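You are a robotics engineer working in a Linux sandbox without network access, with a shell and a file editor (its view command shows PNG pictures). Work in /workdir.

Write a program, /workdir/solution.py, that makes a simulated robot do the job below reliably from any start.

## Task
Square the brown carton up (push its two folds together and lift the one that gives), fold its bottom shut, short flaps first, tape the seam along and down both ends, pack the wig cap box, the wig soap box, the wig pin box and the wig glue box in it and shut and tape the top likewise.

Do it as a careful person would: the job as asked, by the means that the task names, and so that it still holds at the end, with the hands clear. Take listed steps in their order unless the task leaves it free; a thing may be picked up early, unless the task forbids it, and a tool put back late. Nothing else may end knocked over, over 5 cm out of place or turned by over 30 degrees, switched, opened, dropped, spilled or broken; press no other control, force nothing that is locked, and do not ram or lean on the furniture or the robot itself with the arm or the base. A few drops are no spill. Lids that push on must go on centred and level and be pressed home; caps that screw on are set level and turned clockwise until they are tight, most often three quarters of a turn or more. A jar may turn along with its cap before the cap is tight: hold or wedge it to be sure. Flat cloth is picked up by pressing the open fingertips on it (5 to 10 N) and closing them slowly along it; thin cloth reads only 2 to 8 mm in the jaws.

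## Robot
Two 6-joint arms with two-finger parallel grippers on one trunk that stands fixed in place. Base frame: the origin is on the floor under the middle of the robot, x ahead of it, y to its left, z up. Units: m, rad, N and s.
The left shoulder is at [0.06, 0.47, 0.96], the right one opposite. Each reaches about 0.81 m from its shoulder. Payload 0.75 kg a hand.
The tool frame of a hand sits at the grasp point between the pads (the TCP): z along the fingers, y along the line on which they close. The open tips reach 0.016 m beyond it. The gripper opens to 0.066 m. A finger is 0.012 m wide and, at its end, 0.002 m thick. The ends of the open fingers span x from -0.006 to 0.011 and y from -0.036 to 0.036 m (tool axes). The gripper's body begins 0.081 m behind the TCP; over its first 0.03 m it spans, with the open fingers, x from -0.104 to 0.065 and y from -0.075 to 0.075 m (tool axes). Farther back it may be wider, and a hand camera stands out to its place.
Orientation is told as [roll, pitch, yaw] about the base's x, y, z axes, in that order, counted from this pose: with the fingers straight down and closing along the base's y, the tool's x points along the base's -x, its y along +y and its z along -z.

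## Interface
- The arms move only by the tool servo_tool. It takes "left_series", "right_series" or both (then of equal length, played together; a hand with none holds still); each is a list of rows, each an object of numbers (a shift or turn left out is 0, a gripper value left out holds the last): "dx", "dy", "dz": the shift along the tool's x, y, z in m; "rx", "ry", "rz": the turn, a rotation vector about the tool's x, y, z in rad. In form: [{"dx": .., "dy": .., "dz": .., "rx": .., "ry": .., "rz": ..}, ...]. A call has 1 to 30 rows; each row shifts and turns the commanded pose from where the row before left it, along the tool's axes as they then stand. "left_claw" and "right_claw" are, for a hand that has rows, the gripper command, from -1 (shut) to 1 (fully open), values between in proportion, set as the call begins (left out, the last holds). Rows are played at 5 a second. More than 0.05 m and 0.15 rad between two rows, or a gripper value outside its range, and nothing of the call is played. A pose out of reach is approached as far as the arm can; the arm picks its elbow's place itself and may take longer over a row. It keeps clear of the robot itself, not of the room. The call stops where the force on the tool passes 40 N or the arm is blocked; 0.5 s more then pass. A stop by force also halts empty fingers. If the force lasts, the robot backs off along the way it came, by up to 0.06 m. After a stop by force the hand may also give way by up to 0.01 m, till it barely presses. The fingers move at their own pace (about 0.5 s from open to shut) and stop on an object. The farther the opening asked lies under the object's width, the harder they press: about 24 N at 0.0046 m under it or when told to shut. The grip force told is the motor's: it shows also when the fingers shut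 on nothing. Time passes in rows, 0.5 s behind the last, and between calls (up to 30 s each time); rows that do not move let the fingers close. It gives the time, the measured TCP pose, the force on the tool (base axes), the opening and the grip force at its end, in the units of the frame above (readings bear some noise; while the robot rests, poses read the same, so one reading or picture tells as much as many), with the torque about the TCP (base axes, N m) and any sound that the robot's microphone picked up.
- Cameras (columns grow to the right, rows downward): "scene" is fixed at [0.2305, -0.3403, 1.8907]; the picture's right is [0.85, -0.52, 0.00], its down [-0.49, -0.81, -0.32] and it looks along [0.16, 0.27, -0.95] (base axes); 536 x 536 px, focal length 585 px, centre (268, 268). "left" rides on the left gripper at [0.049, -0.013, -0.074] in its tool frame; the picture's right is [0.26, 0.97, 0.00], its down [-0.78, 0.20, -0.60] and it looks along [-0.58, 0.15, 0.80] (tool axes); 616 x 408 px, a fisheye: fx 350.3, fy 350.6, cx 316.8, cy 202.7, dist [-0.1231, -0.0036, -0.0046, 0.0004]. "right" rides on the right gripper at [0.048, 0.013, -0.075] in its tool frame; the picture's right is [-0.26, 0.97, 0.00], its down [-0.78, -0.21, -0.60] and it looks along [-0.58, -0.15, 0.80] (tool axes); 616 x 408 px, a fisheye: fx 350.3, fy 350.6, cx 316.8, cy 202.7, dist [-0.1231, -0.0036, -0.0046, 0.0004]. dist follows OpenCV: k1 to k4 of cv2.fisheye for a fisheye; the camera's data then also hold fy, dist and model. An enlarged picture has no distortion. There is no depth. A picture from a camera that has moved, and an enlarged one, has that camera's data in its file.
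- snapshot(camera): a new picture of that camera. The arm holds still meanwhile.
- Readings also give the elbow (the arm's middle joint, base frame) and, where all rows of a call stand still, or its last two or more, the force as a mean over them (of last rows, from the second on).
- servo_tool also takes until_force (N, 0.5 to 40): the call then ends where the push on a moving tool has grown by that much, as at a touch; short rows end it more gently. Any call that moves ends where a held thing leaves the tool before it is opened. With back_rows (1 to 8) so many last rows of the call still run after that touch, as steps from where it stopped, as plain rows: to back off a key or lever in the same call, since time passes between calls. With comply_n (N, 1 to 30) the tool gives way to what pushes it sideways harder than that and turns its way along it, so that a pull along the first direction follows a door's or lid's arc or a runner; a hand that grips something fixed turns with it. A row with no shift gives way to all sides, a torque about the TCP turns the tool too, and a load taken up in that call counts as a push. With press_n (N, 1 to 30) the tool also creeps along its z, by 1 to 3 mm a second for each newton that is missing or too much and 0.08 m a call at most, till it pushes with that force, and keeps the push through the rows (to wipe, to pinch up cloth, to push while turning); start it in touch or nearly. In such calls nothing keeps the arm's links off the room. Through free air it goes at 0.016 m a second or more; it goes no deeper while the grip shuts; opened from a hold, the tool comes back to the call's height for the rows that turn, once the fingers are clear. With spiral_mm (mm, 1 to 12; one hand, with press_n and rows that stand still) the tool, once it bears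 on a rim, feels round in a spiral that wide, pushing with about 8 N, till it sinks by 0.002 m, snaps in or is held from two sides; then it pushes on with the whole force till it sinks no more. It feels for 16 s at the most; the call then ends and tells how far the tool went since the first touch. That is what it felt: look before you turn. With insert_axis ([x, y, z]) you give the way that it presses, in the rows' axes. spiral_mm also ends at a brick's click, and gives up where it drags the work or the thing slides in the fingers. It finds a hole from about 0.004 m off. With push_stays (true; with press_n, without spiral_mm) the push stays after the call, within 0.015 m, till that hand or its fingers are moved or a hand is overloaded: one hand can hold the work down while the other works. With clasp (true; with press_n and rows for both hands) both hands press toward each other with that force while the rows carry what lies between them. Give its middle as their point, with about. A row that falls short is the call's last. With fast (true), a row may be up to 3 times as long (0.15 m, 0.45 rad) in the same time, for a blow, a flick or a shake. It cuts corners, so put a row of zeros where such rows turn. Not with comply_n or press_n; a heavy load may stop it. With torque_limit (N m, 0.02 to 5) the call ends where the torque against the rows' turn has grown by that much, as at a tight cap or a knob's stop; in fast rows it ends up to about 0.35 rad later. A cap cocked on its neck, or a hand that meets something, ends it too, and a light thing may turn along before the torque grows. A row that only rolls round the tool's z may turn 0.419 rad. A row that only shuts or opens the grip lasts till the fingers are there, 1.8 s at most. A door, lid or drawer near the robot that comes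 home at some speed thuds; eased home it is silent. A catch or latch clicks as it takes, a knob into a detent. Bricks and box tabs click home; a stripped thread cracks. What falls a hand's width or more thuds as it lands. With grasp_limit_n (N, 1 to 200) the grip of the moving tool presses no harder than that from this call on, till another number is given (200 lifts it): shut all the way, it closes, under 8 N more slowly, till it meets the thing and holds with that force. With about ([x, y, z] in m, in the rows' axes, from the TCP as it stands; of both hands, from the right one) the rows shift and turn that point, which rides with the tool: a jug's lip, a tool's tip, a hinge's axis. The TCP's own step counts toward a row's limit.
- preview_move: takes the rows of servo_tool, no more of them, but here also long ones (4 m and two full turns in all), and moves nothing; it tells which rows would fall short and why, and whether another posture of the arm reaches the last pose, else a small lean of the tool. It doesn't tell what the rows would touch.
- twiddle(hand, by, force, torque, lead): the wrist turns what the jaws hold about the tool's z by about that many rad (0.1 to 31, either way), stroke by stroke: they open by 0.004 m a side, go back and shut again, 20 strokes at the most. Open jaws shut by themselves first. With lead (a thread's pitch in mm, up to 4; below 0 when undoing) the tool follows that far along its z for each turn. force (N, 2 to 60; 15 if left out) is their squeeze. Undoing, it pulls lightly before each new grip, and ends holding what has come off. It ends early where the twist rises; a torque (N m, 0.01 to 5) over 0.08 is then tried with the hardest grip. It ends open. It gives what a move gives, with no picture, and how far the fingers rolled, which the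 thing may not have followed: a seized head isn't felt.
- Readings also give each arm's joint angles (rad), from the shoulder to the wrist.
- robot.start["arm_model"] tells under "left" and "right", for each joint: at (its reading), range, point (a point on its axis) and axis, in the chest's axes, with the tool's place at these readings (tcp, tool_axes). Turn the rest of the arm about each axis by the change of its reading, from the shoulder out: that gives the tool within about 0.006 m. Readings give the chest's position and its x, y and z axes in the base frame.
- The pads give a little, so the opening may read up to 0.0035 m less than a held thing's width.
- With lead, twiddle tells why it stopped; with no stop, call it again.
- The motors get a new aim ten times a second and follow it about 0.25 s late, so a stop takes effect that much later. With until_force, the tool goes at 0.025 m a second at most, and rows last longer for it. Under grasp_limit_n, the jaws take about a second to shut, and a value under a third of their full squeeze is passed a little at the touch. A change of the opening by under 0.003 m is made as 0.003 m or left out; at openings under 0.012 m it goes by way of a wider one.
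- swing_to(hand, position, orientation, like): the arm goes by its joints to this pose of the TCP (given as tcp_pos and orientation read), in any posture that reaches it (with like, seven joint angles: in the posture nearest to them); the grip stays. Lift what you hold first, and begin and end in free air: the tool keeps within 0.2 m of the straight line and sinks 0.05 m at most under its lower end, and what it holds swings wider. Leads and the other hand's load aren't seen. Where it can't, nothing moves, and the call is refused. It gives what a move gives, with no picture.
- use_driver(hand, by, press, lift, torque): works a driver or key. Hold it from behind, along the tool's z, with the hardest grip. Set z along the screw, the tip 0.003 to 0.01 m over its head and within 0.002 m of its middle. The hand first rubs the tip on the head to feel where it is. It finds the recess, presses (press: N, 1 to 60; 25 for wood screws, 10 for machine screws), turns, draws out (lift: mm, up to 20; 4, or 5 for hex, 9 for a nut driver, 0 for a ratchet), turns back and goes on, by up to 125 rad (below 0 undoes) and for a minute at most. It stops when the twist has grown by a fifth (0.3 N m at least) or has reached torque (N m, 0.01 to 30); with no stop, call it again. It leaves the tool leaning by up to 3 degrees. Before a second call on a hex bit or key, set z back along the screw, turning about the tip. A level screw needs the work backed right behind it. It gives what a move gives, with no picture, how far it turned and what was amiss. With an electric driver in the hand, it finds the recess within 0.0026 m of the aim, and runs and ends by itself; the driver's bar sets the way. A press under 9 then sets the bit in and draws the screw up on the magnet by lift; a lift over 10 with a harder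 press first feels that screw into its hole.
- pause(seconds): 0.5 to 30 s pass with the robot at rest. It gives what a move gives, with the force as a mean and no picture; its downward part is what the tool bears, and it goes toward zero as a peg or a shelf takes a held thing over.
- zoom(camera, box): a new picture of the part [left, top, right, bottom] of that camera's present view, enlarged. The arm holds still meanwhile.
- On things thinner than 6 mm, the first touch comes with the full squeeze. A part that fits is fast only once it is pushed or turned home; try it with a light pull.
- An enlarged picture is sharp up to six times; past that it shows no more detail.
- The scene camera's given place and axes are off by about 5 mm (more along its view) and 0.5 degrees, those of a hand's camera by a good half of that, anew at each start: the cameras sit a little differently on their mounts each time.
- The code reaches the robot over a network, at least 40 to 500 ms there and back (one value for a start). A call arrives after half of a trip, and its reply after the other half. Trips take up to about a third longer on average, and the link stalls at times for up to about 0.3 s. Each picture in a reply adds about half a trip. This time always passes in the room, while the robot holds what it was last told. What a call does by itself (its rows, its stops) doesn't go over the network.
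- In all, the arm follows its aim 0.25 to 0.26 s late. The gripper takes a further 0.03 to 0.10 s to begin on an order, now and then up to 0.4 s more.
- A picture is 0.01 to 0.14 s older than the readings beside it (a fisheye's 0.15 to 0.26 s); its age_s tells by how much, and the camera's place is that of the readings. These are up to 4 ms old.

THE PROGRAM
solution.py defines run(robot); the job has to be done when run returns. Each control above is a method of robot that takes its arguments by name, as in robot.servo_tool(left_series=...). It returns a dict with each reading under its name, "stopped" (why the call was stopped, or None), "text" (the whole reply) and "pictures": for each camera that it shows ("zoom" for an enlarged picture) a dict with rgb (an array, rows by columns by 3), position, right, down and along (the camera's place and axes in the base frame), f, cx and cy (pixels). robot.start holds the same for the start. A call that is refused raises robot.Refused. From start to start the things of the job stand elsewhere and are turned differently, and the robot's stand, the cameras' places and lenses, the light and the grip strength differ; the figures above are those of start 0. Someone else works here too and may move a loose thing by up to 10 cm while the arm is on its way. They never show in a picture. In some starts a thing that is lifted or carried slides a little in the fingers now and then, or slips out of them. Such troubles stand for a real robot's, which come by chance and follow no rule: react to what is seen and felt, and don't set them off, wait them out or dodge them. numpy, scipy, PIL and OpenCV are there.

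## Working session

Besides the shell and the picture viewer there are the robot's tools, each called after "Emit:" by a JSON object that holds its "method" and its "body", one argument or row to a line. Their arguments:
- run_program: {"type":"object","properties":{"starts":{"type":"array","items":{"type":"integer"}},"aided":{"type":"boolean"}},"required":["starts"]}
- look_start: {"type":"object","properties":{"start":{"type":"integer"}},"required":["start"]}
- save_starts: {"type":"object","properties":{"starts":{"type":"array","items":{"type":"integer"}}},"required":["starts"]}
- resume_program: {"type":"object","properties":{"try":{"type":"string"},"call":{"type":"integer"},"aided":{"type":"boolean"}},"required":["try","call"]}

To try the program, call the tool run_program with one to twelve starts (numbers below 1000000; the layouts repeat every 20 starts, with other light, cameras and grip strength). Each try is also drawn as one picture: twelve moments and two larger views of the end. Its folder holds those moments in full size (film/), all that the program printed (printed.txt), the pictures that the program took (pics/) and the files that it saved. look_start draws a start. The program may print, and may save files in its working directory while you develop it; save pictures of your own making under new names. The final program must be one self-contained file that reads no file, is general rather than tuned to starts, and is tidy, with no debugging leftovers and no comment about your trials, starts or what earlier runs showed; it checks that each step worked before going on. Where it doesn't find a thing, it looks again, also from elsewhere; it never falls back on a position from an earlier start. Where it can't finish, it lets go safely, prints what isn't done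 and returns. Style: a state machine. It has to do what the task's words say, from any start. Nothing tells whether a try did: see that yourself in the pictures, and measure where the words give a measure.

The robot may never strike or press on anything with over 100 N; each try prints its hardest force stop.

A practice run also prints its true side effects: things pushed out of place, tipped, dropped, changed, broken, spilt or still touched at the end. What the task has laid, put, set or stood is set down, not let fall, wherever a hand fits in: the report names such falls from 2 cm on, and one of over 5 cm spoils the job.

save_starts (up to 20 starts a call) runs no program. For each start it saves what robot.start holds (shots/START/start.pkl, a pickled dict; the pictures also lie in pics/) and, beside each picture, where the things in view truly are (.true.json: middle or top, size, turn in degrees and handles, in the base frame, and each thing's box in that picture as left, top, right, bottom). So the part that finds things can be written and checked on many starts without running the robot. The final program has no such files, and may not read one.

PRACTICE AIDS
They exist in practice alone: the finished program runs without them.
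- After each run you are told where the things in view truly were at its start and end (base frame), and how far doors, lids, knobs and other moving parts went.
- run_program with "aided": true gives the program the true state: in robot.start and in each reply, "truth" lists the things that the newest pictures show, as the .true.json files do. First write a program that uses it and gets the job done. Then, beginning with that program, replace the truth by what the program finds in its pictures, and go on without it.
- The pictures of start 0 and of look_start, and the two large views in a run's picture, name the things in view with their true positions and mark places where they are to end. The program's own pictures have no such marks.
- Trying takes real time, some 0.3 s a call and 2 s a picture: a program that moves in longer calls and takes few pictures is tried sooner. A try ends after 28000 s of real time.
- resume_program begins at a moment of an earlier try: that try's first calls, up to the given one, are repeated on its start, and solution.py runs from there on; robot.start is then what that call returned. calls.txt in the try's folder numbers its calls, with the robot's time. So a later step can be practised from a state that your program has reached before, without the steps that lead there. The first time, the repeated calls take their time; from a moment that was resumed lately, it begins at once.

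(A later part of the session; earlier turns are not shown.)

```bash
cd /workdir; cat src/c_carton.py src/d_plan.py src/m_hands.py src/n_square.py
```

```text
# ---------------------------------------------------------------- the carton

LENGTH, WIDTH, HEIGHT, FLAP, CARD = 0.22, 0.15, 0.101, 0.076, 0.0035
WALLS = ("front", "left", "back", "right")
ENDS = {"lower": -1.0, "upper": 1.0}
FLAPS = [(wall, end) for end in ENDS for wall in WALLS]


class Carton:
    """Pose and shape. Its x runs along the seams to the left, its y from front to back wall, its z along the tube."""

    def __init__(self, T, corner=np.pi / 2, flaps=(0,) * 8):
        self.T, self.corner, self.flaps = T, corner, np.array(flaps, float)

    def at(self, T):
        return Carton(T, self.corner, self.flaps)

    def folded(self, walls, angle):
        """The same carton with the upper flaps of some walls at another angle."""
        flaps = self.flaps.copy()
        flaps[[FLAPS.index((wall, "upper")) for wall in walls]] = angle
        return Carton(self.T, self.corner, flaps)

    def flipped(self):
        """The same carton, told with its two ends swapped."""
        return Carton(self.T @ np.diag([1.0, -1, -1, 1]), np.pi - self.corner, self.flaps[[6, 5, 4, 7, 2, 1, 0, 3]])

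    def facing(self, heading):
        """The same carton, told with its x within a quarter turn of a heading."""
        if self.T[:3, 0] @ rot(Z, heading)[:, 0] > 0:
            return self
        return Carton(self.T @ np.diag([-1.0, -1, 1, 1]), self.corner, self.flaps[[2, 3, 0, 1, 6, 7, 4, 5]])

    def panels(self):
        """By name: a frame at the middle (x along the hinge, z out of the carton) and the half sizes."""
        slant = np.array([-np.cos(self.corner), np.sin(self.corner), 0])
        found = {}
        for wall, along, middle, size, half in (("front", X, -slant * WIDTH / 2, LENGTH, HEIGHT / 2),
                                                ("left", slant, X * LENGTH / 2, WIDTH, HEIGHT / 2 - CARD),
                                                ("back", -X, slant * WIDTH / 2, LENGTH, HEIGHT / 2),
                                                ("right", -slant, -X * LENGTH / 2, WIDTH, HEIGHT / 2 - CARD)):
            out = np.array([along[1], -along[0], 0])
            middle = middle + out * CARD / 2
            found[wall] = self.T @ pose(middle, np.array([along, Z, out]).T), np.array([size / 2, half, CARD / 2])
            for end, s in ENDS.items():
                angle = self.flaps[FLAPS.index((wall, end))]
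                reach = s * Z * np.cos(angle) - out * np.sin(angle)
                axes = np.array([s * along, reach, out * np.cos(angle) + s * Z * np.sin(angle)]).T
                found[wall, end] = (self.T @ pose(middle + s * half * Z + reach * FLAP / 2, axes),
                                    np.array([size / 2 - 0.001, FLAP / 2, CARD / 2]))
        return found

    def blocks(self, but=()):
        return [panel for name, panel in self.panels().items() if name not in but]

    def corners(self):
        signs = np.array([(i, j, k) for i in (-1, 1) for j in (-1, 1) for k in (-1, 1)])
        return np.concatenate([apply(T, signs * half) for T, half in self.blocks()])

    def on_table(self, R, place, lift=0.0):
        """The same carton turned to these axes, its middle over a place and its lowest edge on the table."""
        low = self.at(pose(R=R)).corners()[:, 2].min()
        return self.at(pose([place[0], place[1], TABLE + lift - low], R))

    def on_flap(self, wall, r, off=0.0):
        """A point on the outside of an upper flap, this far from the middle of its hinge."""
        return apply(self.panels()[wall, "upper"][0], [0, r - FLAP / 2, CARD / 2 + off])




# ---------------------------------------------------------------- keeping clear

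def hand_balls(hand, width):
    """The hand as balls (x, y, z, radius) in its tool frame; the fingertips come first."""
    balls = []
    for back in (3, 11, 20, 30, 42, 55, 68, 80):
        radius, half = min(2.5 + 0.1 * back, 9), min(5.3 + 0.27 * back, 27)
        across = 500 * width + min(1 + 0.44 * back, 27) - radius
        balls += [(x * (half - radius), s * across, back, radius) for s in (-1, 1) for x in (-1, 1)]
    balls += [(x, y, 102, 13) for x in (-8, 8) for y in np.linspace(-63, 63, 8)]
    balls += [(52, -13 * SIDE[hand], 95, 16), (34, -13 * SIDE[hand], 108, 12), (-42, 0, 140, 15)]
    balls += [(x, y, back, 16) for x in (-70, -90) for y in (-10, 10) for back in (133, 146)]
    balls += [(0, 0, back, 32) for back in (132, 160, 188, 216)]
    return np.array(balls) * [0.001, 0.001, -0.001, 0.001] + [0, 0, TIP, 0]


FINGERTIPS = 16


def arm_balls(hand, q, T, shape):
    """Centres and radii of hand and forearm for a row of postures."""
    lean = q[:, 1] + q[:, 2]
    fore = np.stack([np.cos(q[:, 0]) * np.sin(lean), np.sin(q[:, 0]) * np.sin(lean), np.cos(lean)], -1)
    wrist = T[:, :3, 3] - HAND * T[:, :3, 2]
    links = wrist[:, None] - fore[:, None] * np.linspace(0.04, FOREARM, 6)[:, None]
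    centres = np.einsum("nij,bj->nbi", T[:, :3, :3], shape[:, :3]) + T[:, None, :3, 3]
    return np.concatenate([centres, links], 1), np.r_[shape[:, 3], np.full(6, 0.035)]


def distances(points, blocks):
    """How far each point lies from the nearest of some blocks, given as (frame, half sizes)."""
    if not blocks:
        return np.full(points.shape[:-1], np.inf)
    frames, halves = np.array([b[0] for b in blocks]), np.array([b[1] for b in blocks])
    axes = frames[:, :3, :3].transpose(1, 0, 2).reshape(3, -1)
    origins = np.einsum("mi,mij->mj", frames[:, :3, 3], frames[:, :3, :3])
    beyond = np.abs((points @ axes).reshape(*points.shape[:-1], -1, 3) - origins) - halves
    return (np.linalg.norm(np.maximum(beyond, 0), axis=-1) + np.minimum(beyond.max(-1), 0)).min(-1)


def block(low, high):
    low, high = np.array(low, float), np.array(high, float)
    return pose((low + high) / 2), (high - low) / 2


TRUNK = [block((-0.4, -0.7, 0.3), (0.16, 0.7, 0.89))]
TABLE_TOP = block((-1, -2, 0), (2, 2, TABLE))


def postures(hand, T):
    """Joint angles for a row of poses: with the wrist bent one way, and bent the other."""
    w = T[:, :3, 3] - HAND * T[:, :3, 2] - shoulder(hand)
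    upper, bend = np.hypot(UPPER, ELBOW_SET), np.arctan2(ELBOW_SET, UPPER)
    cosine = ((w * w).sum(1) - upper ** 2 - FOREARM ** 2) / (2 * upper * FOREARM)
    elbow = np.arccos(np.clip(cosine, -1, 1))
    lean = np.arctan2(np.hypot(w[:, 0], w[:, 1]), w[:, 2])
    lean -= np.arctan2(FOREARM * np.sin(elbow), upper + FOREARM * np.cos(elbow))
    arm = [np.arctan2(w[:, 1], w[:, 0]), lean - bend, elbow + bend - np.maximum(cosine - 1, 0)]
    fore = Rotation.from_euler("ZY", np.column_stack([arm[0], lean + elbow])).as_matrix()
    M = fore.transpose(0, 2, 1) @ T[:, :3, :3]
    return [np.column_stack(arm + [np.arctan2(s * M[:, 1, 2], s * M[:, 0, 2]), s * np.arccos(np.clip(M[:, 2, 2], -1, 1)),
                                   np.arctan2(s * M[:, 2, 1], -s * M[:, 2, 0])]) for s in (1, -1)]


def strain(q):
    """A cost for a row of postures; from 100 on they can't be gone through."""
    ends = np.minimum(q - Q_LOW, Q_HIGH - q).min()
    elbow, wrist = q[:, 2].min() - STRETCHED, np.abs(q[:, 4]).min()
    jump = np.abs(np.diff(q, axis=0)).max() if len(q) > 1 else 0
    lack = max(0.08 - ends, 0.04 - elbow, 0.15 - wrist, jump - 1.2)
    return (100 + 100 * lack if lack > 0 else 0) + sum(
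        weight * max(0, 1 - value / ample) ** 2 for weight, value, ample in ((4, ends, 0.5), (6, elbow, 0.6), (5, wrist, 0.6)))


def dense(path, step=0.02, turn=0.15):
    """A path with poses filled in, and for each of them the number of the nearest given pose."""
    poses, numbers = [path[0]], [0]
    for i, (A, B) in enumerate(zip(path, path[1:])):
        far, angle = gap(A, B)
        count = int(max(far / step, angle / turn)) + 1
        poses += [blend(A, B, (k + 1) / count) for k in range(count)]
        numbers += [i + round((k + 1) / count) for k in range(count)]
    return np.array(poses), np.array(numbers)


def arm_blocks(hand, q, width):
    """An arm as blocks, for the other one to keep clear of."""
    T = forward(hand, q)
    parts = [((0, 0, 17), (11, 500 * width + 10, 18)), ((0, 0, 62), (26, 500 * width + 26, 27)), ((0, 0, 102), (21, 76, 13)),
             ((45, -13 * SIDE[hand], 100), (22, 16, 20)), ((-68, 0, 139), (38, 26, 22)), ((0, 0, 180), (32, 32, 68))]
    blocks = [(T @ pose(np.array(at) * [0.001, 0.001, -0.001] + TIP * Z), np.array(half) / 1000) for at, half in parts]
    fore = rot(Z, q[0]) @ rot(Y, q[1] + q[2])
    return blocks + [(pose(T[:3, 3] - HAND * T[:3, 2] - fore[:, 2] * FOREARM / 2, fore), np.array([0.035, 0.035, 0.18]))]


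def gaps(hand, q, T, shape, blocks, skip=0):
    """The least gap between the arm and the blocks in each of some postures."""
    centres, radii = arm_balls(hand, q, T, shape)
    return (distances(centres[:, skip:], blocks) - radii[skip:]).min(1)


def tight(room_left, ample):
    return 8 * max(0, 1 - room_left / ample) ** 2


class Way:
    """A path for one hand, with the joint angles that go with it and its cost."""

    def __init__(self, hand, key, path, q, cost):
        self.hand, self.key, self.path, self.q, self.cost = hand, key, path, q, cost
        self.gap = self.graze = np.inf


def choose(hand, options, shape, fixed, scenes=None, near=None, ample=0.02):
    """The best of some paths, given as (key, cost, poses).

    scenes gives, for a key, two lists of blocks for each pose: those to keep clear of, and those that the fingertips work on.
    """
    ways = []
    for key, cost, path in options:
        for q in postures(hand, np.array(path)):
            away = 0 if near is None else 0.2 * np.abs(q[0] - near)[3:].sum()
            ways.append(Way(hand, key, path, q, cost + strain(q) + away))
    ways.sort(key=lambda way: way.cost)
    best = None
    for way in ways:
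        if best is not None and way.cost >= best.cost:
            break
        T, bare = np.array(way.path), way.cost
        way.gap = min(gaps(hand, way.q, T, shape, fixed).min(), gaps(hand, way.q, T, shape, [TABLE_TOP], 2 * FINGERTIPS).min())
        way.cost = bare + tight(way.gap, ample)
        for i, (avoided, touched) in list(enumerate(scenes(way.key) if scenes else []))[::-1]:
            if best is not None and way.cost >= best.cost:
                break
            way.gap = min(way.gap, gaps(hand, way.q[i:i + 1], T[i:i + 1], shape, avoided)[0])
            way.graze = min(way.graze, gaps(hand, way.q[i:i + 1], T[i:i + 1], shape, touched, FINGERTIPS)[0])
            way.cost = bare + tight(way.gap, ample) + tight(way.graze + 0.004, 0.012) / 2
        if best is None or way.cost < best.cost:
            best = way
    return best


def detours(hand, start, goal, shape, blocks):
    """Ways from one posture to another: straight away, a swing by the joints, and straight in; the best first."""
    def straight(q, rise, inward):
        T = forward(hand, q)
        back = unit((shoulder(hand) - T[:3, 3]) * [1, 1, 0])
        if rise + inward == 0:
            return 0, q
        poses = dense([T, shifted(T, rise * Z + inward * back)])[0]
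        Q = follow(hand, q, poses[1:])
        clear = gaps(hand, Q, poses, shape, blocks)
        stuck = min(room(p) for p in Q[1:]) < 0.02 or np.abs(np.diff(Q, axis=0)).max() > 0.4
        return 0.6 + 4 * (rise + inward) + 100 * stuck + 3 * tight(clear[1:].min() + 0.002 - min(clear[0], 0), min(max(clear[0], 0.004), 0.02)), Q[-1]

    def swung(*through):
        cost = 0
        for a, b in zip(through, through[1:]):
            Q = np.linspace(a, b, int(np.abs(b - a).max() / 0.08) + 2)
            T = np.array([forward(hand, q) for q in Q])
            chord = np.linspace(T[0, :3, 3], T[-1, :3, 3], len(T))
            strays = np.linalg.norm(T[:, :3, 3] - chord, axis=1).max() > 0.18 or T[:, 2, 3].min() < chord[:, 2].min() - 0.04
            cost += 0.5 + 50 * strays + 3 * tight(gaps(hand, Q, T, shape, blocks).min(), 0.045)
        return cost

    steps = ((0, 0), (0.04, 0), (0.08, 0.03), (0.14, 0.08), (0.2, 0.12), (0.03, 0.08), (0.08, 0.16), (0.3, 0.15))
    outs, ins = ([straight(q, *step) for step in steps] for q in (start, goal))
    found = []
    for cost, a, b in sorted(((c + d, a, b) for c, a in outs for d, b in ins), key=lambda way: way[0]):
        if found and cost + 0.5 > min(way[0] for way in found) + 0.5:
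            break
        found.append((cost + swung(a, b), [a, b]))
        if found[-1][0] > cost + 2:
            middle = np.r_[0.6 * (a[0] + b[0]) / 2, -0.5, 1.7, (a[3:] + b[3:]) / 2]
            found.append((cost + swung(a, middle, b), [a, middle, b]))
    return sorted(found, key=lambda way: way[0])


# ---------------------------------------------------------------- the work place

TRAYS = ("order tray", "gun tray")
GUN = "red tape gun"
GUN_PARTS = (((37, 9, 0), 0, (54, 23, 29)), ((37, 9, 0), 45, (54, 23, 29)), ((37, 9, 0), 90, (54, 23, 29)), ((37, 9, 0), 135, (54, 23, 29)),
             ((-80, -17.5, 0), 0, (74, 11, 17)), ((115, -40, 0), 0, (39, 23, 29)))


def parts(name, T, half):
    if name != GUN:
        return [(T, half)]
    return [(T @ pose(np.array(at) / 1000, rot(Z, rad(turn))), np.array(size) / 1000) for at, turn, size in GUN_PARTS]


def tip_pose(tip, R, edge=0.0):
    """The tool pose that puts the middle of the fingertips, or an edge of them, at a point."""
    return pose(tip - R @ [edge, 0, TIP], R)


def other(hand):
    return HANDS[hand == "left"]


class Bench:
    """The robot with what it knows of the things round it."""

    def __init__(self, robot):
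        self.robot, self.body = robot, Body(robot)
        self.things, self.carton = {}, None
        self.loads = {hand: np.zeros((0, 4)) for hand in HANDS}

    def shape(self, hand, width=None):
        return np.r_[hand_balls(hand, self.body[hand].width if width is None else width), self.loads[hand]]

    def fixed(self, but=()):
        """The trunk and the known things, as blocks."""
        return TRUNK + [part for name, thing in self.things.items() if name not in but for part in parts(name, *thing)]

    def free_place(self, place, heading):
        """The place nearest to a wanted one, to its left or right, where the standing carton keeps off the trays."""
        rim = np.array([(x * (LENGTH / 2 + CARD), y * (WIDTH / 2 + CARD), 0) for x in np.linspace(-1, 1, 21) for y in np.linspace(-1, 1, 15)])
        trays = [self.things[name] for name in TRAYS if name in self.things]
        for aside in sorted(np.arange(-0.1, 0.16, 0.004), key=abs):
            if distances(rim @ rot(Z, heading).T + [place[0], place[1] + aside, TABLE + 0.005], trays).min() > 0.012:
                return np.array([place[0], place[1] + aside])
        raise Trouble("there is no room for the carton between the trays")

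    def arm(self, hand):
        return arm_blocks(hand, self.body[hand].joints, self.body[hand].width)

    def travel(self, hand, q, width=None):
        """Bring a hand to a posture, round all that is known to be in the way."""
        arm = self.body[hand]
        blocks = self.fixed() + [TABLE_TOP] + self.arm(other(hand)) + (self.carton.blocks() if self.carton else [])
        shape = self.shape(hand, max(arm.width, width or 0))
        start = arm.joints if arm.q is None else arm.q
        for cost, through in detours(hand, start, q, shape, blocks)[:3]:
            self.note("travel", hand, round(cost, 1), len(through))
            if cost > 30:
                break
            try:
                if through[0] is not start:
                    self.body.move(0.2, **{hand: forward(hand, through[0])})
                for posture in through[1:]:
                    self.body.swing(hand, forward(hand, posture), posture)
            except self.robot.Refused:
                self.note("refused")
                start = arm.q
                continue
            claws = {} if width is None else {hand: width}
            if through[-1] is not q or claws:
                self.body.move(0.15, claws, **{hand: forward(hand, q)})
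            return
        raise Trouble("the %s hand finds no free way" % hand)

    def enter(self, way, width=None):
        self.note(way.hand, way.key, "cost %.1f gap %.0f graze %.0f" % (way.cost, way.gap * 1000, way.graze * 1000), way.q[0].round(2), way.q[-1].round(2))
        if way.cost > 100:
            raise Trouble("the %s hand can't get at its work" % way.hand)
        self.travel(way.hand, way.q[0], width)

    def park(self, hand):
        """Take a hand out of the way of the work."""
        q = np.array([-0.15 * SIDE[hand] * -1, -0.55, 1.9, 0, 1.3, 0])
        self.travel(hand, q)

    def note(self, *words):
        pass




# ---------------------------------------------------------------- squaring the carton up

LYING = np.column_stack([Y, Z, X])
OPENING = np.array([(0, 0, 18), (11, 0, 18), (20, 0, 13), (30, 0, 10), (45, 2, 7), (60, 4, 6), (75, 6, 5), (90, 9, 4),
                    (101, 11, 4), (112, 22, 4), (122, 32, 4), (129, 39, 4), (131, 41, 5)], float)
EASING = ((120, 32), (108, 20), (96, 8), (88, 0))
LEAVING = ((0.02, 0.01), (0.03, 0.06))
SQUARED_Y = 0.065


class Squarer(Bench):

    def drag_flat(self, shift):
        """Press the flat carton down with open fingertips and slide it along the table."""
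        k = self.carton
        top = np.r_[k.T[:2, 3], TABLE + 2 * CARD]
        ways = []
        for hand in HANDS:
            options = []
            for aside in (0.0, 0.03, 0.06):
                for lean in (0, 6, 12):
                    R = rot(np.cross(unit(top - shoulder(hand)), Z), rad(lean)) @ aim(-Z, Y)
                    at = tip_pose(top + SIDE[hand] * aside * Y, R)
                    options.append((0, (lean / 8) ** 2, [shifted(at, d) for d in (0.04 * Z, 0.008 * Z, 0 * Z, shift, shift + 0.04 * Z)]))
            ways.append(choose(hand, options, hand_balls(hand, 0.06), self.fixed(), None, self.body[hand].joints))
        way = min(ways, key=lambda way: way.cost)
        hand = way.hand
        self.park(other(hand))
        self.enter(way, 0.06)
        self.body.move(0.06, push={hand: [0 * Z, -7 * Z]}, **{hand: way.path[1:3]})
        self.body.move(0.03, **{hand: way.path[3]})
        self.body.move(0.08, push={hand: 0 * Z}, **{hand: way.path[4]})
        self.carton = k.at(shifted(k.T, shift))

    def square(self):
        """Push the two folds together, lift the right one, bend the carton well past square and let it spring back."""
        k = self.carton
        across = unit(k.T[:3, 0] * [1, 1, 0])
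        foot = np.r_[k.panels()["front"][0][:2, 3], TABLE] - across * LENGTH / 2
        begun = np.degrees(k.corner) if k.corner > rad(12) else 0
        stages = np.array([(begun, 0, np.interp(begun, *OPENING.T[[0, 2]]))] + [s for s in OPENING if s[0] > begun + 5])
        slide = 0 if begun else np.clip(foot[1] + LENGTH / 2 - SQUARED_Y, 0, 0.14)
        found = {hand: np.zeros(3) for hand in HANDS}

        def fold(hand, corner, tilt, key, off=0.0, up=0.0):
            lean, flip, more = key
            if hand == "left":
                reach = LENGTH * np.array([np.cos(rad(tilt)), np.sin(rad(tilt))])
                steep, lean = np.interp(corner, (25, 90), (71 + more / 2, 42 + more)), lean - np.interp(corner, (25, 90), (0, 10))
            else:
                reach = WIDTH * np.array([-np.cos(rad(corner - tilt)), np.sin(rad(corner - tilt))]) + [0, np.interp(corner, (0, 11), (0.0035, -0.0015))]
                steep = np.interp(corner, (25, 90, 160), (60 + more, 52, 35))
            tip = foot + found[hand] + (reach[0] + SIDE[hand] * off - np.interp(corner, (20, 85), (0, slide))) * across + (reach[1] + up) * Z
            fingers = -SIDE[hand] * across * np.cos(rad(steep)) - Z * np.sin(rad(steep))
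            return tip_pose(tip, rot(across, -rad(lean)) @ aim(fingers, flip * SIDE[hand] * np.cross(across, Z)), -0.005 * flip)

        ways = {}
        for hand, leans in (("left", (15, 25, 35)), ("right", (0, 10, 20, 30))):
            keys = [(lean, flip, more) for lean in leans for flip in (1, -1) for more in (0, 8)]
            options = [(key, ((key[0] - leans[0]) / 20) ** 2 + 0.5 * (key[1] < 0) + key[2] / 10,
                        [fold(hand, begun, 0, key, 0.016, up) for up in (0.04, 0)] + [fold(hand, *s[:2], key) for s in list(stages) + list(EASING)]
                        + [fold(hand, 88, 0, key, *step) for step in LEAVING]) for key in keys]
            ways[hand] = choose(hand, options, hand_balls(hand, 0), self.fixed(but=TRAYS), None, self.body[hand].joints)
        for way in ways.values():
            self.enter(way, 0.0)

        def both(corner, tilt, off=0.0, up=0.0):
            return {hand: fold(hand, corner, tilt, way.key, off, up) for hand, way in ways.items()}

        def run(speed, states, forces):
            poses = [both(*state) for state in states]
            lines = [unit(p["left"][:3, 3] - p["right"][:3, 3] + TIP * (p["left"][:3, 2] - p["right"][:3, 2])) for p in poses]
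            push = {hand: [-SIDE[hand] * force * line - 5 * Z * (hand == "left" and state[0] < 25) for state, force, line in zip(states, forces, lines)]
                    for hand in HANDS}
            self.body.move(speed, push=push, rows=3, **{hand: [p[hand] for p in poses] for hand in HANDS})

        self.body.move(0.1, **both(begun, 0, 0.016, 0.012))
        for hand in HANDS[:1 if begun else 2]:
            table = self.body.touch(hand, -Z, 0.03, 0.008)
            if table is None:
                raise Trouble("the %s hand doesn't feel the table" % hand)
            found[hand] = (table[2, 3] - fold(hand, begun, 0, ways[hand].key, up=-0.0035 * (hand == "right"))[2, 3]) * Z
        self.body.move(0.03, **both(begun, 0, 0.013))
        self.body.move(0.03, **both(begun, 0, -0.008 if not begun else 0))
        if not begun:
            for hand in HANDS:
                found[hand] += (self.body[hand].miss() @ across - SIDE[hand] * 0.008) * across
                self.body[hand].yield_to(both(0, 0)[hand])
        self.note("found", {hand: (1000 * off).round(1) for hand, off in found.items()})
        slow = stages[stages[:, 0] < 25]
        for speed, part in ((0.03, slow[:1]), (0.02, slow[1:]), (0.045, stages[len(slow):])):
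            if len(part):
                run(speed, part[:, :2], part[:, 2])
                self.check("opening")
        self.robot.pause(seconds=17)
        self.check("held")
        run(0.06, EASING, [1] * len(EASING))
        self.body.move(0.08, push={hand: 0 * Z for hand in HANDS}, **{hand: [both(88, 0, *step)[hand] for step in LEAVING] for hand in HANDS})
        opened = Carton(k.T)
        self.carton = opened.on_table(aim(np.cross(across, Z), Z), foot + (LENGTH / 2 - slide) * across)
```

```bash
cd /workdir; cat src/p_flaps.py src/q_tape.py
```

```text
# ---------------------------------------------------------------- turning the carton up and folding its flaps

SEAM = rad(35)
HANGING = rad(62)


def standing(heading):
    return rot(Z, heading)


class Folder(Squarer):

    def turn_up(self, place):
        """Pinch the upper one of the near flaps, swing the lying carton under it and tip it onto its far flaps."""
        k = self.carton
        hinge, foot = np.array([0, (WIDTH + CARD) / 2, -HEIGHT / 2]), np.array([0, -WIDTH / 2 - CARD, HEIGHT / 2 + FLAP])
        turn = wrap(SEAM - np.arctan2(k.T[1, 0], k.T[0, 0]))
        stood = k.on_table(rot(Z, turn) @ k.T[:3, :3] @ rot(X, np.pi / 2), place)

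        def rolled(angle, lift):
            share = np.clip(angle / HANGING, 0, 1)
            R = rot(Z, turn * share) @ k.T[:3, :3] @ rot(X, angle)
            edge = apply(k.T, foot) * (1 - share) + apply(stood.T, foot) * share
            return pose(edge - R @ foot + lift * Z, R)

        def grip(T, bend, slant, flip, along, depth=0.026, aside=0.0, back=0.0):
            R = rot(X, bend) @ rot(Y, -slant) @ aim(Z, flip * Y)
            return T @ tip_pose(hinge + along * X + rot(X, bend) @ [0, aside, depth - FLAP] - back * R[:, 2], R)

        def path(pitch, *hold):
            open_at = k.T @ pose(rot(X, pitch) @ [0, 0, FLAP] - FLAP * Z)
            swing = [grip(rolled(s * HANGING, 0.025 * min(3 * s, 1)), pitch + s * (rad(30) - pitch), *hold) for s in np.linspace(0, 1, 8)]
            tip = [grip(rolled(rad(a), lift), rad(bend), *hold) for a, bend, lift in ((72, 24, 0.008), (81, 15, 0.002), (90, 5, -0.002))]
            return ([grip(open_at, pitch, *hold, 0.03, 0.016, back) for back in (0.06, 0)] + swing + tip
                    + [grip(stood.T, rad(5), *hold, back=0.06)])

        keys = [(pitch, slant, flip, along) for pitch in rad([10, 20, 30, 38]) for slant in rad([-45, -30, -15, 0, 15, 30, 45])
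                for flip in (1, -1) for along in (-0.04, 0, 0.04)]
        options = [(key, ((key[0] - rad(15)) / rad(12)) ** 2 + (key[1] / rad(45)) ** 2 + (key[3] / 0.05) ** 2, path(*key)) for key in keys]
        scene = [(k.blocks(but=[("back", "lower")]), [])] * 2
        way = min((choose(hand, options, hand_balls(hand, 0.05), self.fixed(), lambda key: scene, self.body[hand].joints, 0.015)
                   for hand in HANDS), key=lambda way: way.cost)
        hand = way.hand
        self.park(other(hand))
        self.enter(way, 0.06)
        self.body.move(0.06, **{hand: way.path[1]})
        self.body.move(0.03, {hand: 0.0}, rows=4, **{hand: way.path[2]})
        self.note("pinched", self.body[hand].width)
        self.body.move(0.12, **{hand: way.path[3:-4]})
        self.check("hanging")
        self.body.move(0.08, **{hand: way.path[-4:-1]})
        self.check("down")
        self.body.grip(**{hand: 0.03})
        self.body.move(0.08, **{hand: way.path[-1]})
        self.carton = stood.flipped()

    def pair(self, walls, stages, variants, shared):
        """Plan both hands pushing two facing flaps; stages are (flap angle, reach from the hinge, stand-off)."""
        states = [self.carton.folded(walls.values(), angle) for angle, _, _ in stages]
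        best = None
        for cost, offset in shared:
            ways = {}
            for hand in ("right", "left"):
                wall = walls[hand]
                tips = [k.on_flap(wall, r, off) + k.T[:3, :3] @ offset for k, (_, r, off) in zip(states, stages)]
                options = [(key, price, [tip_pose(tip, self.carton.T[:3, :3] @ R) for tip, R in zip(tips, axes)])
                           for key, price, axes in variants[hand]]
                mate = [arm_blocks("right", q, 0) for q in ways["right"].q] if ways else [[]] * len(states)
                mine = [(wall, "upper"), wall]
                near = [(w, "upper") for w in WALLS if k_flat(states[-1], w)]
                scene = [(k.blocks(but=mine + near) + blocks, [k.panels()[name] for name in mine]) for k, blocks in zip(states, mate)]
                ways[hand] = choose(hand, options, hand_balls(hand, 0), self.fixed(), lambda key: scene, self.body[hand].joints)
            total = cost + sum(way.cost for way in ways.values())
            if best is None or total < best[0]:
                best = total, ways
        return best[1]

    def press(self, ways, walls, angles, force, seconds):
        """Run both hands along their ways against the flaps, keep them there for a while and come back."""
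        for way in ways.values():
            self.enter(way, 0.0)
        self.body.move(0.1, **{hand: way.path[1:3] for hand, way in ways.items()})
        pushes = {hand: [-force * self.carton.folded([wall], a).panels()[wall, "upper"][0][:3, 2] for a in angles[3:]]
                  for hand, wall in walls.items()}
        self.body.move(0.07, push=pushes, **{hand: way.path[3:] for hand, way in ways.items()})
        self.check("pushed")
        if angles[-1] > np.pi / 2:
            self.body.settle(*HANDS, within=0.004, tries=1)
            self.check("settled")
        self.robot.pause(seconds=seconds)
        self.check("held")
        away = {hand: 0.045 * Z + 0.03 * self.carton.panels()[wall][0][:3, 2] for hand, wall in walls.items()}
        self.body.move(0.12, push={hand: 0 * Z for hand in HANDS},
                       **{hand: way.path[:3:-1] + [shifted(way.path[4], away[hand])] for hand, way in ways.items()})

    def fold_short(self, deepest=157, seconds=8):
        """Push both short flaps far past level and keep them there, so that they spring back to about level."""
        angles = rad([-5, -5, 0, 20, 40, 60, 80, 100, 120, 136, deepest])
        stages = [(a, np.interp(a, rad([90, 130]), [0.055, 0.044]), 0.002) for a in angles]
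        stages[:2] = [(angles[0], 0.1, 0.028), (angles[0], 0.055, 0.025)]
        variants = {hand: [((first, tilt, flip), ((35 - first) / 15) ** 2,
                            [rot(X, rad(tilt)) @ aim(-Z * np.cos(a) - SIDE[hand] * X * np.sin(a), flip * X)
                             for a in np.interp(angles, rad([0, 90, 130, 160]), rad([first, 0.57 * first, 0.23 * first, -2]))])
                           for first in (35, 20) for tilt in (-36, -28, -20, -10, 0, 10, 20, 28, 36) for flip in (1, -1)] for hand in HANDS}
        walls = {"left": "left", "right": "right"}
        ways = self.pair(walls, stages, variants, [((s / 0.04) ** 2, s * Y) for s in (-0.04, -0.02, 0, 0.02, 0.04)])
        self.press(ways, walls, angles, 3.0, seconds)
        self.carton = self.carton.folded(walls.values(), rad(92))

    def fold_long(self):
        """Push both long flaps down flat; let go, they stand like a low roof."""
        angles = rad([-10, -10, 0, 15, 30, 45, 60, 75, 90])
        stages = [(a, 0.056, 0.002) for a in angles]
        wide = 0.025 + 0.06 * np.sin(max(0, -self.carton.flaps[[4, 6]].min()))
        stages[:2] = [(angles[0], 0.11, wide + 0.005), (angles[0], 0.056, wide)]
        stages[-1] = (angles[-1], 0.056, -0.001)
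        variants = {hand: [((out, along, spin), (along / 60) ** 2,
                            [rot(X, -SIDE[hand] * rad(out + extra)) @ rot(Y, rad(along)) @ DOWN @ rot(Z, rad(spin))
                             for extra in np.interp(angles, rad([0, 90]), [15, 0])])
                           for out in (0, 12, 24, 36) for along in (-40, -20, 0, 20, 40) for spin in (0, 90, 180, 270)] for hand in HANDS}
        walls = {"left": "back", "right": "front"}
        ways = self.pair(walls, stages, variants, [((s / 0.04) ** 2, s * X) for s in (-0.04, 0)])
        self.press(ways, walls, angles, 3.5, 3)
        self.carton = self.carton.folded(walls.values(), rad(52))


def k_flat(k, wall):
    return wall in ("front", "back") and k.flaps[FLAPS.index((wall, "upper"))] > 1 or wall in ("left", "right") and k.flaps[4] > 1




# ---------------------------------------------------------------- the tape gun

ROLLER, ROLLER_RADIUS = np.array([0.1415, -0.0505, 0.003]), 0.012
PINCHED = np.array([-0.095, -0.0175, 0.004])
HUNG = np.array([-0.104, -0.02, 0.012])
CHOKED = np.array([-0.046, -0.019, 0.016])
PIVOT = rad(130)
HANGS, TRAILS, LEADS = rad(-6), rad(1), rad(-10.5)
GUN_HALF, GUN_WEIGHT = np.array([0.1535, 0.0625, 0.029]), 3.0
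LOOSE, SWIVEL, SLIDING, GRIP = 6, 10, 0.026, 21
BALANCED = rad(19)
HALF = LENGTH / 2 + CARD
GUN_BALLS = np.array([(141.5, -50.5, z, 12) for z in (-17, 0, 17)] + [(x, -17.5, 0, 17) for x in (-137, -110, -80, -50)]
                     + [(37 + 32 * np.cos(a), 9 + 32 * np.sin(a), z, 22) for a in np.arange(8) * np.pi / 4 for z in (-7, 7)]
                     + [(105, -30, z, 16) for z in (-13, 13)]) / 1000


def gun_hold(pivot, pinch=PINCHED, play=0.0):
    """The tool in the gun's frame, once the gun has swung this far between the fingertips and tipped in its play."""
    return pose(pinch, rot(Z, -play) @ rot(Y, -pivot) @ DOWN) @ pose((0.004 - TIP) * Z)


def gun_raised(G, angle, tilt, pinch, lean=0.0, play=0.0):
    """The tool's pose, tilted by so much, when the gun that lay at G is raised about its roller by an angle."""
    share = angle / (np.pi / 2)
    R = G[:3, :3] @ rot(Y, angle) @ rot(Z, lean * share ** 2)
    edge = ROLLER * [1, 1, 0] - GUN_HALF * Z
    drawn = np.array([-np.clip(G[0, 3] - 0.33, 0.07, 0.16), 0.04, 0])
    foot = apply(G, edge + drawn * min(1.6 * share + 0.6 * min(share, 0.45), 1)) + ROLLER_RADIUS * np.sin(angle) * Z
    return pose(foot - R @ edge, R) @ gun_hold(angle + tilt, pinch, play * share ** 2)


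def gun_standing(G, pinch, pivot=PIVOT):
    return gun_raised(G, np.pi / 2, pivot - np.pi / 2, pinch, BALANCED, HANGS)


def gun_on(roller, lean):
    """The gun in a seam's frame (x the way of taping, z up), its handle leaning ahead of the roller."""
    R = rot(Y, lean) @ np.column_stack([-Z, -X, Y])
    return pose(roller - R @ ROLLER, R)


def seam_frame(k):
    return k.T @ pose((HEIGHT / 2 + CARD) * Z, rot(Z, np.pi))


class Taper(Folder):

    def carry(self, hold):
        self.hold = hold
        self.loads["left"] = np.zeros((0, 4)) if hold is None else np.c_[apply(inv(hold), GUN_BALLS[:, :3]), GUN_BALLS[:, 3]]

    def fetch_gun(self, G):
        """Pinch the handle, lift the gun till it hangs, stand it on its roller and take it again close to the roll."""
        self.gun_home = G
        self.things.pop(GUN, None)
        rising = [shifted(gun_raised(G, s * np.pi / 2, s ** 2 * (PIVOT - np.pi / 2), PINCHED), 0.05 * s ** 4 * Z) for s in np.linspace(0, 1, 9)]
        self.enter(choose("left", [(0, 0, [shifted(rising[0], 0.07 * Z)] + rising)], hand_balls("left", 0.05), self.fixed(), None, self.body["left"].joints), 0.05)
        self.body.move(0.08, left=rising[0])
        self.body.settle("left")
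        self.body.grip(rows=4, limit=GRIP, left=0.0)
        self.gcheck("gripped")
        self.body.move(0.12, push={"left": np.outer(np.linspace(1, GUN_WEIGHT, 8), Z)}, left=rising[1:])
        self.gcheck("lifted")
        self.body.grip(rows=5, limit=LOOSE, left=0.0)
        self.gcheck("hangs")
        self.body.grip(rows=1, limit=GRIP, left=0.0)
        standing = gun_standing(G, HUNG)
        self.body.move(0.08, push={"left": [GUN_WEIGHT * Z, 0 * Z]}, left=[shifted(standing, 0.02 * Z), standing])
        self.gcheck("stands")
        self.regrip(gun_standing(G, CHOKED + 0.003 * X), GRIP)
        self.carry(gun_hold(PIVOT, CHOKED, HANGS))
        self.body.move(0.1, push={"left": GUN_WEIGHT * Z}, left=shifted(self.body["left"].goal, 0.04 * Z))
        self.gcheck("lifted")

    def regrip(self, T, force):
        """Slide the open fingers along the handle of the standing gun, and shut them again."""
        self.body.grip(rows=2, left=SLIDING)
        self.gcheck("open")
        self.body.move(0.08, left=T)
        self.gcheck("slid")
        self.body.grip(rows=4, limit=force, left=0.0)

    def return_gun(self):
        """Stand the gun on its roller, take it again far up the handle and lay it down where it lay."""
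        G = self.gun_home
        standing = gun_standing(G, CHOKED)
        sliding = [gun_standing(G, PINCHED + 0.006 * Z, pivot) for pivot in (PIVOT, rad(110))]
        sinking = [gun_raised(G, rad(angle), rad(tilt), PINCHED + 0.006 * Z * angle / 90, BALANCED, HANGS)
                   for angle, tilt in ((77, 33), (64, 46), (52, 38), (40, 28), (27, 18), (13, 8), (0, 0))]
        path = [shifted(standing, 0.05 * Z), standing] + sliding + sinking
        self.enter(choose("left", [(0, 0, path)], hand_balls("left", 0.03), self.fixed(), None, self.body["left"].joints))
        self.gcheck("above")
        self.body.move(0.06, push={"left": [GUN_WEIGHT * Z, 0 * Z]}, left=[shifted(standing, 0.012 * Z), shifted(standing, -0.003 * Z)])
        self.gcheck("stands")
        self.carry(None)
        self.regrip(sliding, GRIP)
        self.gcheck("shut")
        self.body.move(0.1, push={"left": Z}, left=sinking[:2])
        self.gcheck("tilted")
        self.body.grip(rows=1, limit=SWIVEL, left=0.0)
        self.body.move(0.12, left=sinking[2:])
        self.gcheck("lies")
        self.body.grip(rows=2, limit=GRIP, left=0.045)
        self.body.move(0.12, push={"left": 0 * Z}, left=shifted(sinking[-1], 0.08 * Z))
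        self.gcheck("left")
        self.things[GUN] = G, GUN_HALF

    def hold_flaps(self, along=0.07):
        """Press both long flaps flat with the open fingertips of the right hand."""
        S = seam_frame(self.carton)
        options = []
        for lean in (25, 35, 45):
            for flip in (1, -1):
                R = rot(Y, rad(lean)) @ aim(-Z, flip * Y)
                options.append(((lean, flip), ((lean - 35) / 20) ** 2, [S @ tip_pose(along * X + z * Z, R, 0.005 * np.sign(-R[2, 0])) for z in (0.075, 0.04, 0.0)]))
        way = choose("right", options, hand_balls("right", 0.052), self.fixed(), None, self.body["right"].joints)
        self.enter(way, 0.052)
        self.body.move(0.06, push={"right": [0 * Z, -9 * Z]}, right=[way.path[1], shifted(way.path[2], 0.005 * Z)])
        return way

    def hold_side(self):
        """Move the right hand out of the gun's way, and pin the carton down beside the seam."""
        S = seam_frame(self.carton)
        lane = [(S @ pose([0.1, 0, 0.15]), np.array([0.25, 0.032, 0.15]))]
        options = []
        for out in (20, 30, 40, 50):
            for ahead in (0, 15, 30, 45):
                for spin in range(0, 360, 45):
                    R = rot(Y, rad(ahead)) @ rot(X, rad(-out)) @ DOWN @ rot(Z, rad(spin))
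                    side = S @ tip_pose(np.array([0.06, 0.058, 0.0]), R)
                    options.append(((out, ahead, spin), (out / 50) ** 2 + (ahead / 60) ** 2, [shifted(side, 0.03 * Z), side]))
        way = choose("right", options, hand_balls("right", 0), self.fixed() + lane, None, self.body["right"].joints, 0.03)
        self.body.move(0.08, right=shifted(self.body["right"].goal, 0.03 * Z), push={"right": 0 * Z})
        self.body.move(0.12, {"right": 0.0}, right=way.path[0])
        self.body.move(0.05, right=shifted(way.path[1], 0.004 * Z), push={"right": -9 * Z})

    def gun_at(self, s, z, lean, play):
        """The left hand's pose that puts the roller's axle at a place along the seam and over the carton's top."""
        return seam_frame(self.carton) @ gun_on(np.array([s, 0, z]) - self.drift, rad(lean)) @ gun_hold(PIVOT, CHOKED, play)

    def roll(self, *stations, speed=0.05):
        """Take the roller through stations (s, z, lean, play, push along, push down); tells what was heard."""
        ahead = seam_frame(self.carton)[:3, 0]
        self.body.move(speed, rows=2, left=[self.gun_at(*at[:4]) for at in stations],
                       push={"left": [(GUN_WEIGHT - at[5]) * Z + at[4] * ahead for at in stations]})
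        self.gcheck(str(np.round(stations[-1], 3).tolist()))
        return str(self.body.reply.get("heard"))

    def bear(self, s, way, z, lean, play):
        """Press the roller on an end wall till the tape takes or the load spreads the fingers; gives where it was sent."""
        least = self.body["left"].width
        for depth in np.arange(0, 0.037, 0.006):
            heard = self.roll((s + way * depth, z, lean, play, way * 3.5, 0))
            least = min(least, self.body["left"].width)
            if "rip" in heard or self.body["left"].width > least + 0.0014:
                break
        return s + way * (depth + 0.005)

    def lay_tape(self):
        """Roll the tape up the far wall, along the seam and down the near wall, and cut it there."""
        end, top = HALF + ROLLER_RADIUS, ROLLER_RADIUS
        self.drift = np.zeros(3)
        self.hold_flaps()
        stations = ((-end - 0.03, 0.03, 0, HANGS), (-end - 0.03, -0.045, 0, HANGS), (0, top, 0, LEADS), (end, top, 0, LEADS), (end, -0.05, 50, LEADS))
        self.enter(choose("left", [(0, 0, [self.gun_at(*at) for at in stations])], self.shape("left"), self.fixed(), None, self.body["left"].joints))
        self.roll((-end - 0.01, 0.03, 0, HANGS, 0, 0))
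        self.aim_roller([-end - 0.01, 0, 0.03], (1, 1, 1))
        self.roll((-end - 0.02, 0.02, 0, HANGS, 0, 0), (-end - 0.02, -0.043, 0, HANGS, 0, 0), speed=0.08)
        self.save("ready")
        s = self.bear(-end - 0.004, 1, -0.043, 6, TRAILS)
        heard = self.roll((s, 0.0, 6, TRAILS, 3.5, 0), speed=0.03)
        self.roll((-end, 0.002, 0, HANGS, 0, 0), (-end, 0.022, 0, HANGS, 0, 0), (-HALF + 0.005, 0.022, 0, HANGS, 0, 0))
        self.aim_roller([-HALF + 0.005, 0, 0.022], (1, 1, 1))
        self.roll((-HALF + 0.005, top, -2, HANGS, 0, 6))
        self.roll((-0.045, top, -2, LEADS, 0, 7))
        self.aim_roller([-0.045, 0, top], (1, 1, 0))
        self.hold_side()
        self.roll((0.06, top, 0, LEADS, 0, 7))
        self.aim_roller([0.06, 0, top], (1, 1, 0))
        self.roll((HALF - 0.008, top, 2, LEADS, 0, 6))
        self.save("corner")
        self.roll((HALF - 0.008, top + 0.015, 15, LEADS, 0, 0), (end + 0.012, top + 0.008, 52, LEADS, 0, 0), speed=0.1)
        self.aim_roller([end + 0.012, 0, top + 0.008], (1, 1, 1))
        self.roll((end + 0.012, -0.004, 52, LEADS, 0, 0))
        s = self.bear(end, -1, -0.004, 52, LEADS)
        heard = self.roll((s, -0.034, 52, LEADS, -3.5, 0), speed=0.03)
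        for lean in (44, 38, 32):
            if "snap" in self.roll((s, -0.034, lean, LEADS, -3.5, 0), speed=0.1):
                break
        self.roll((end + 0.035, -0.035, 35, LEADS, 0, 0), (end + 0.035, 0.03, 20, HANGS, 0, 0), (HALF, 0.08, 5, HANGS, 0, 0), speed=0.1)
        self.body.move(0.08, right=shifted(self.body["right"].goal, 0.06 * Z), push={"right": 0 * Z})
```

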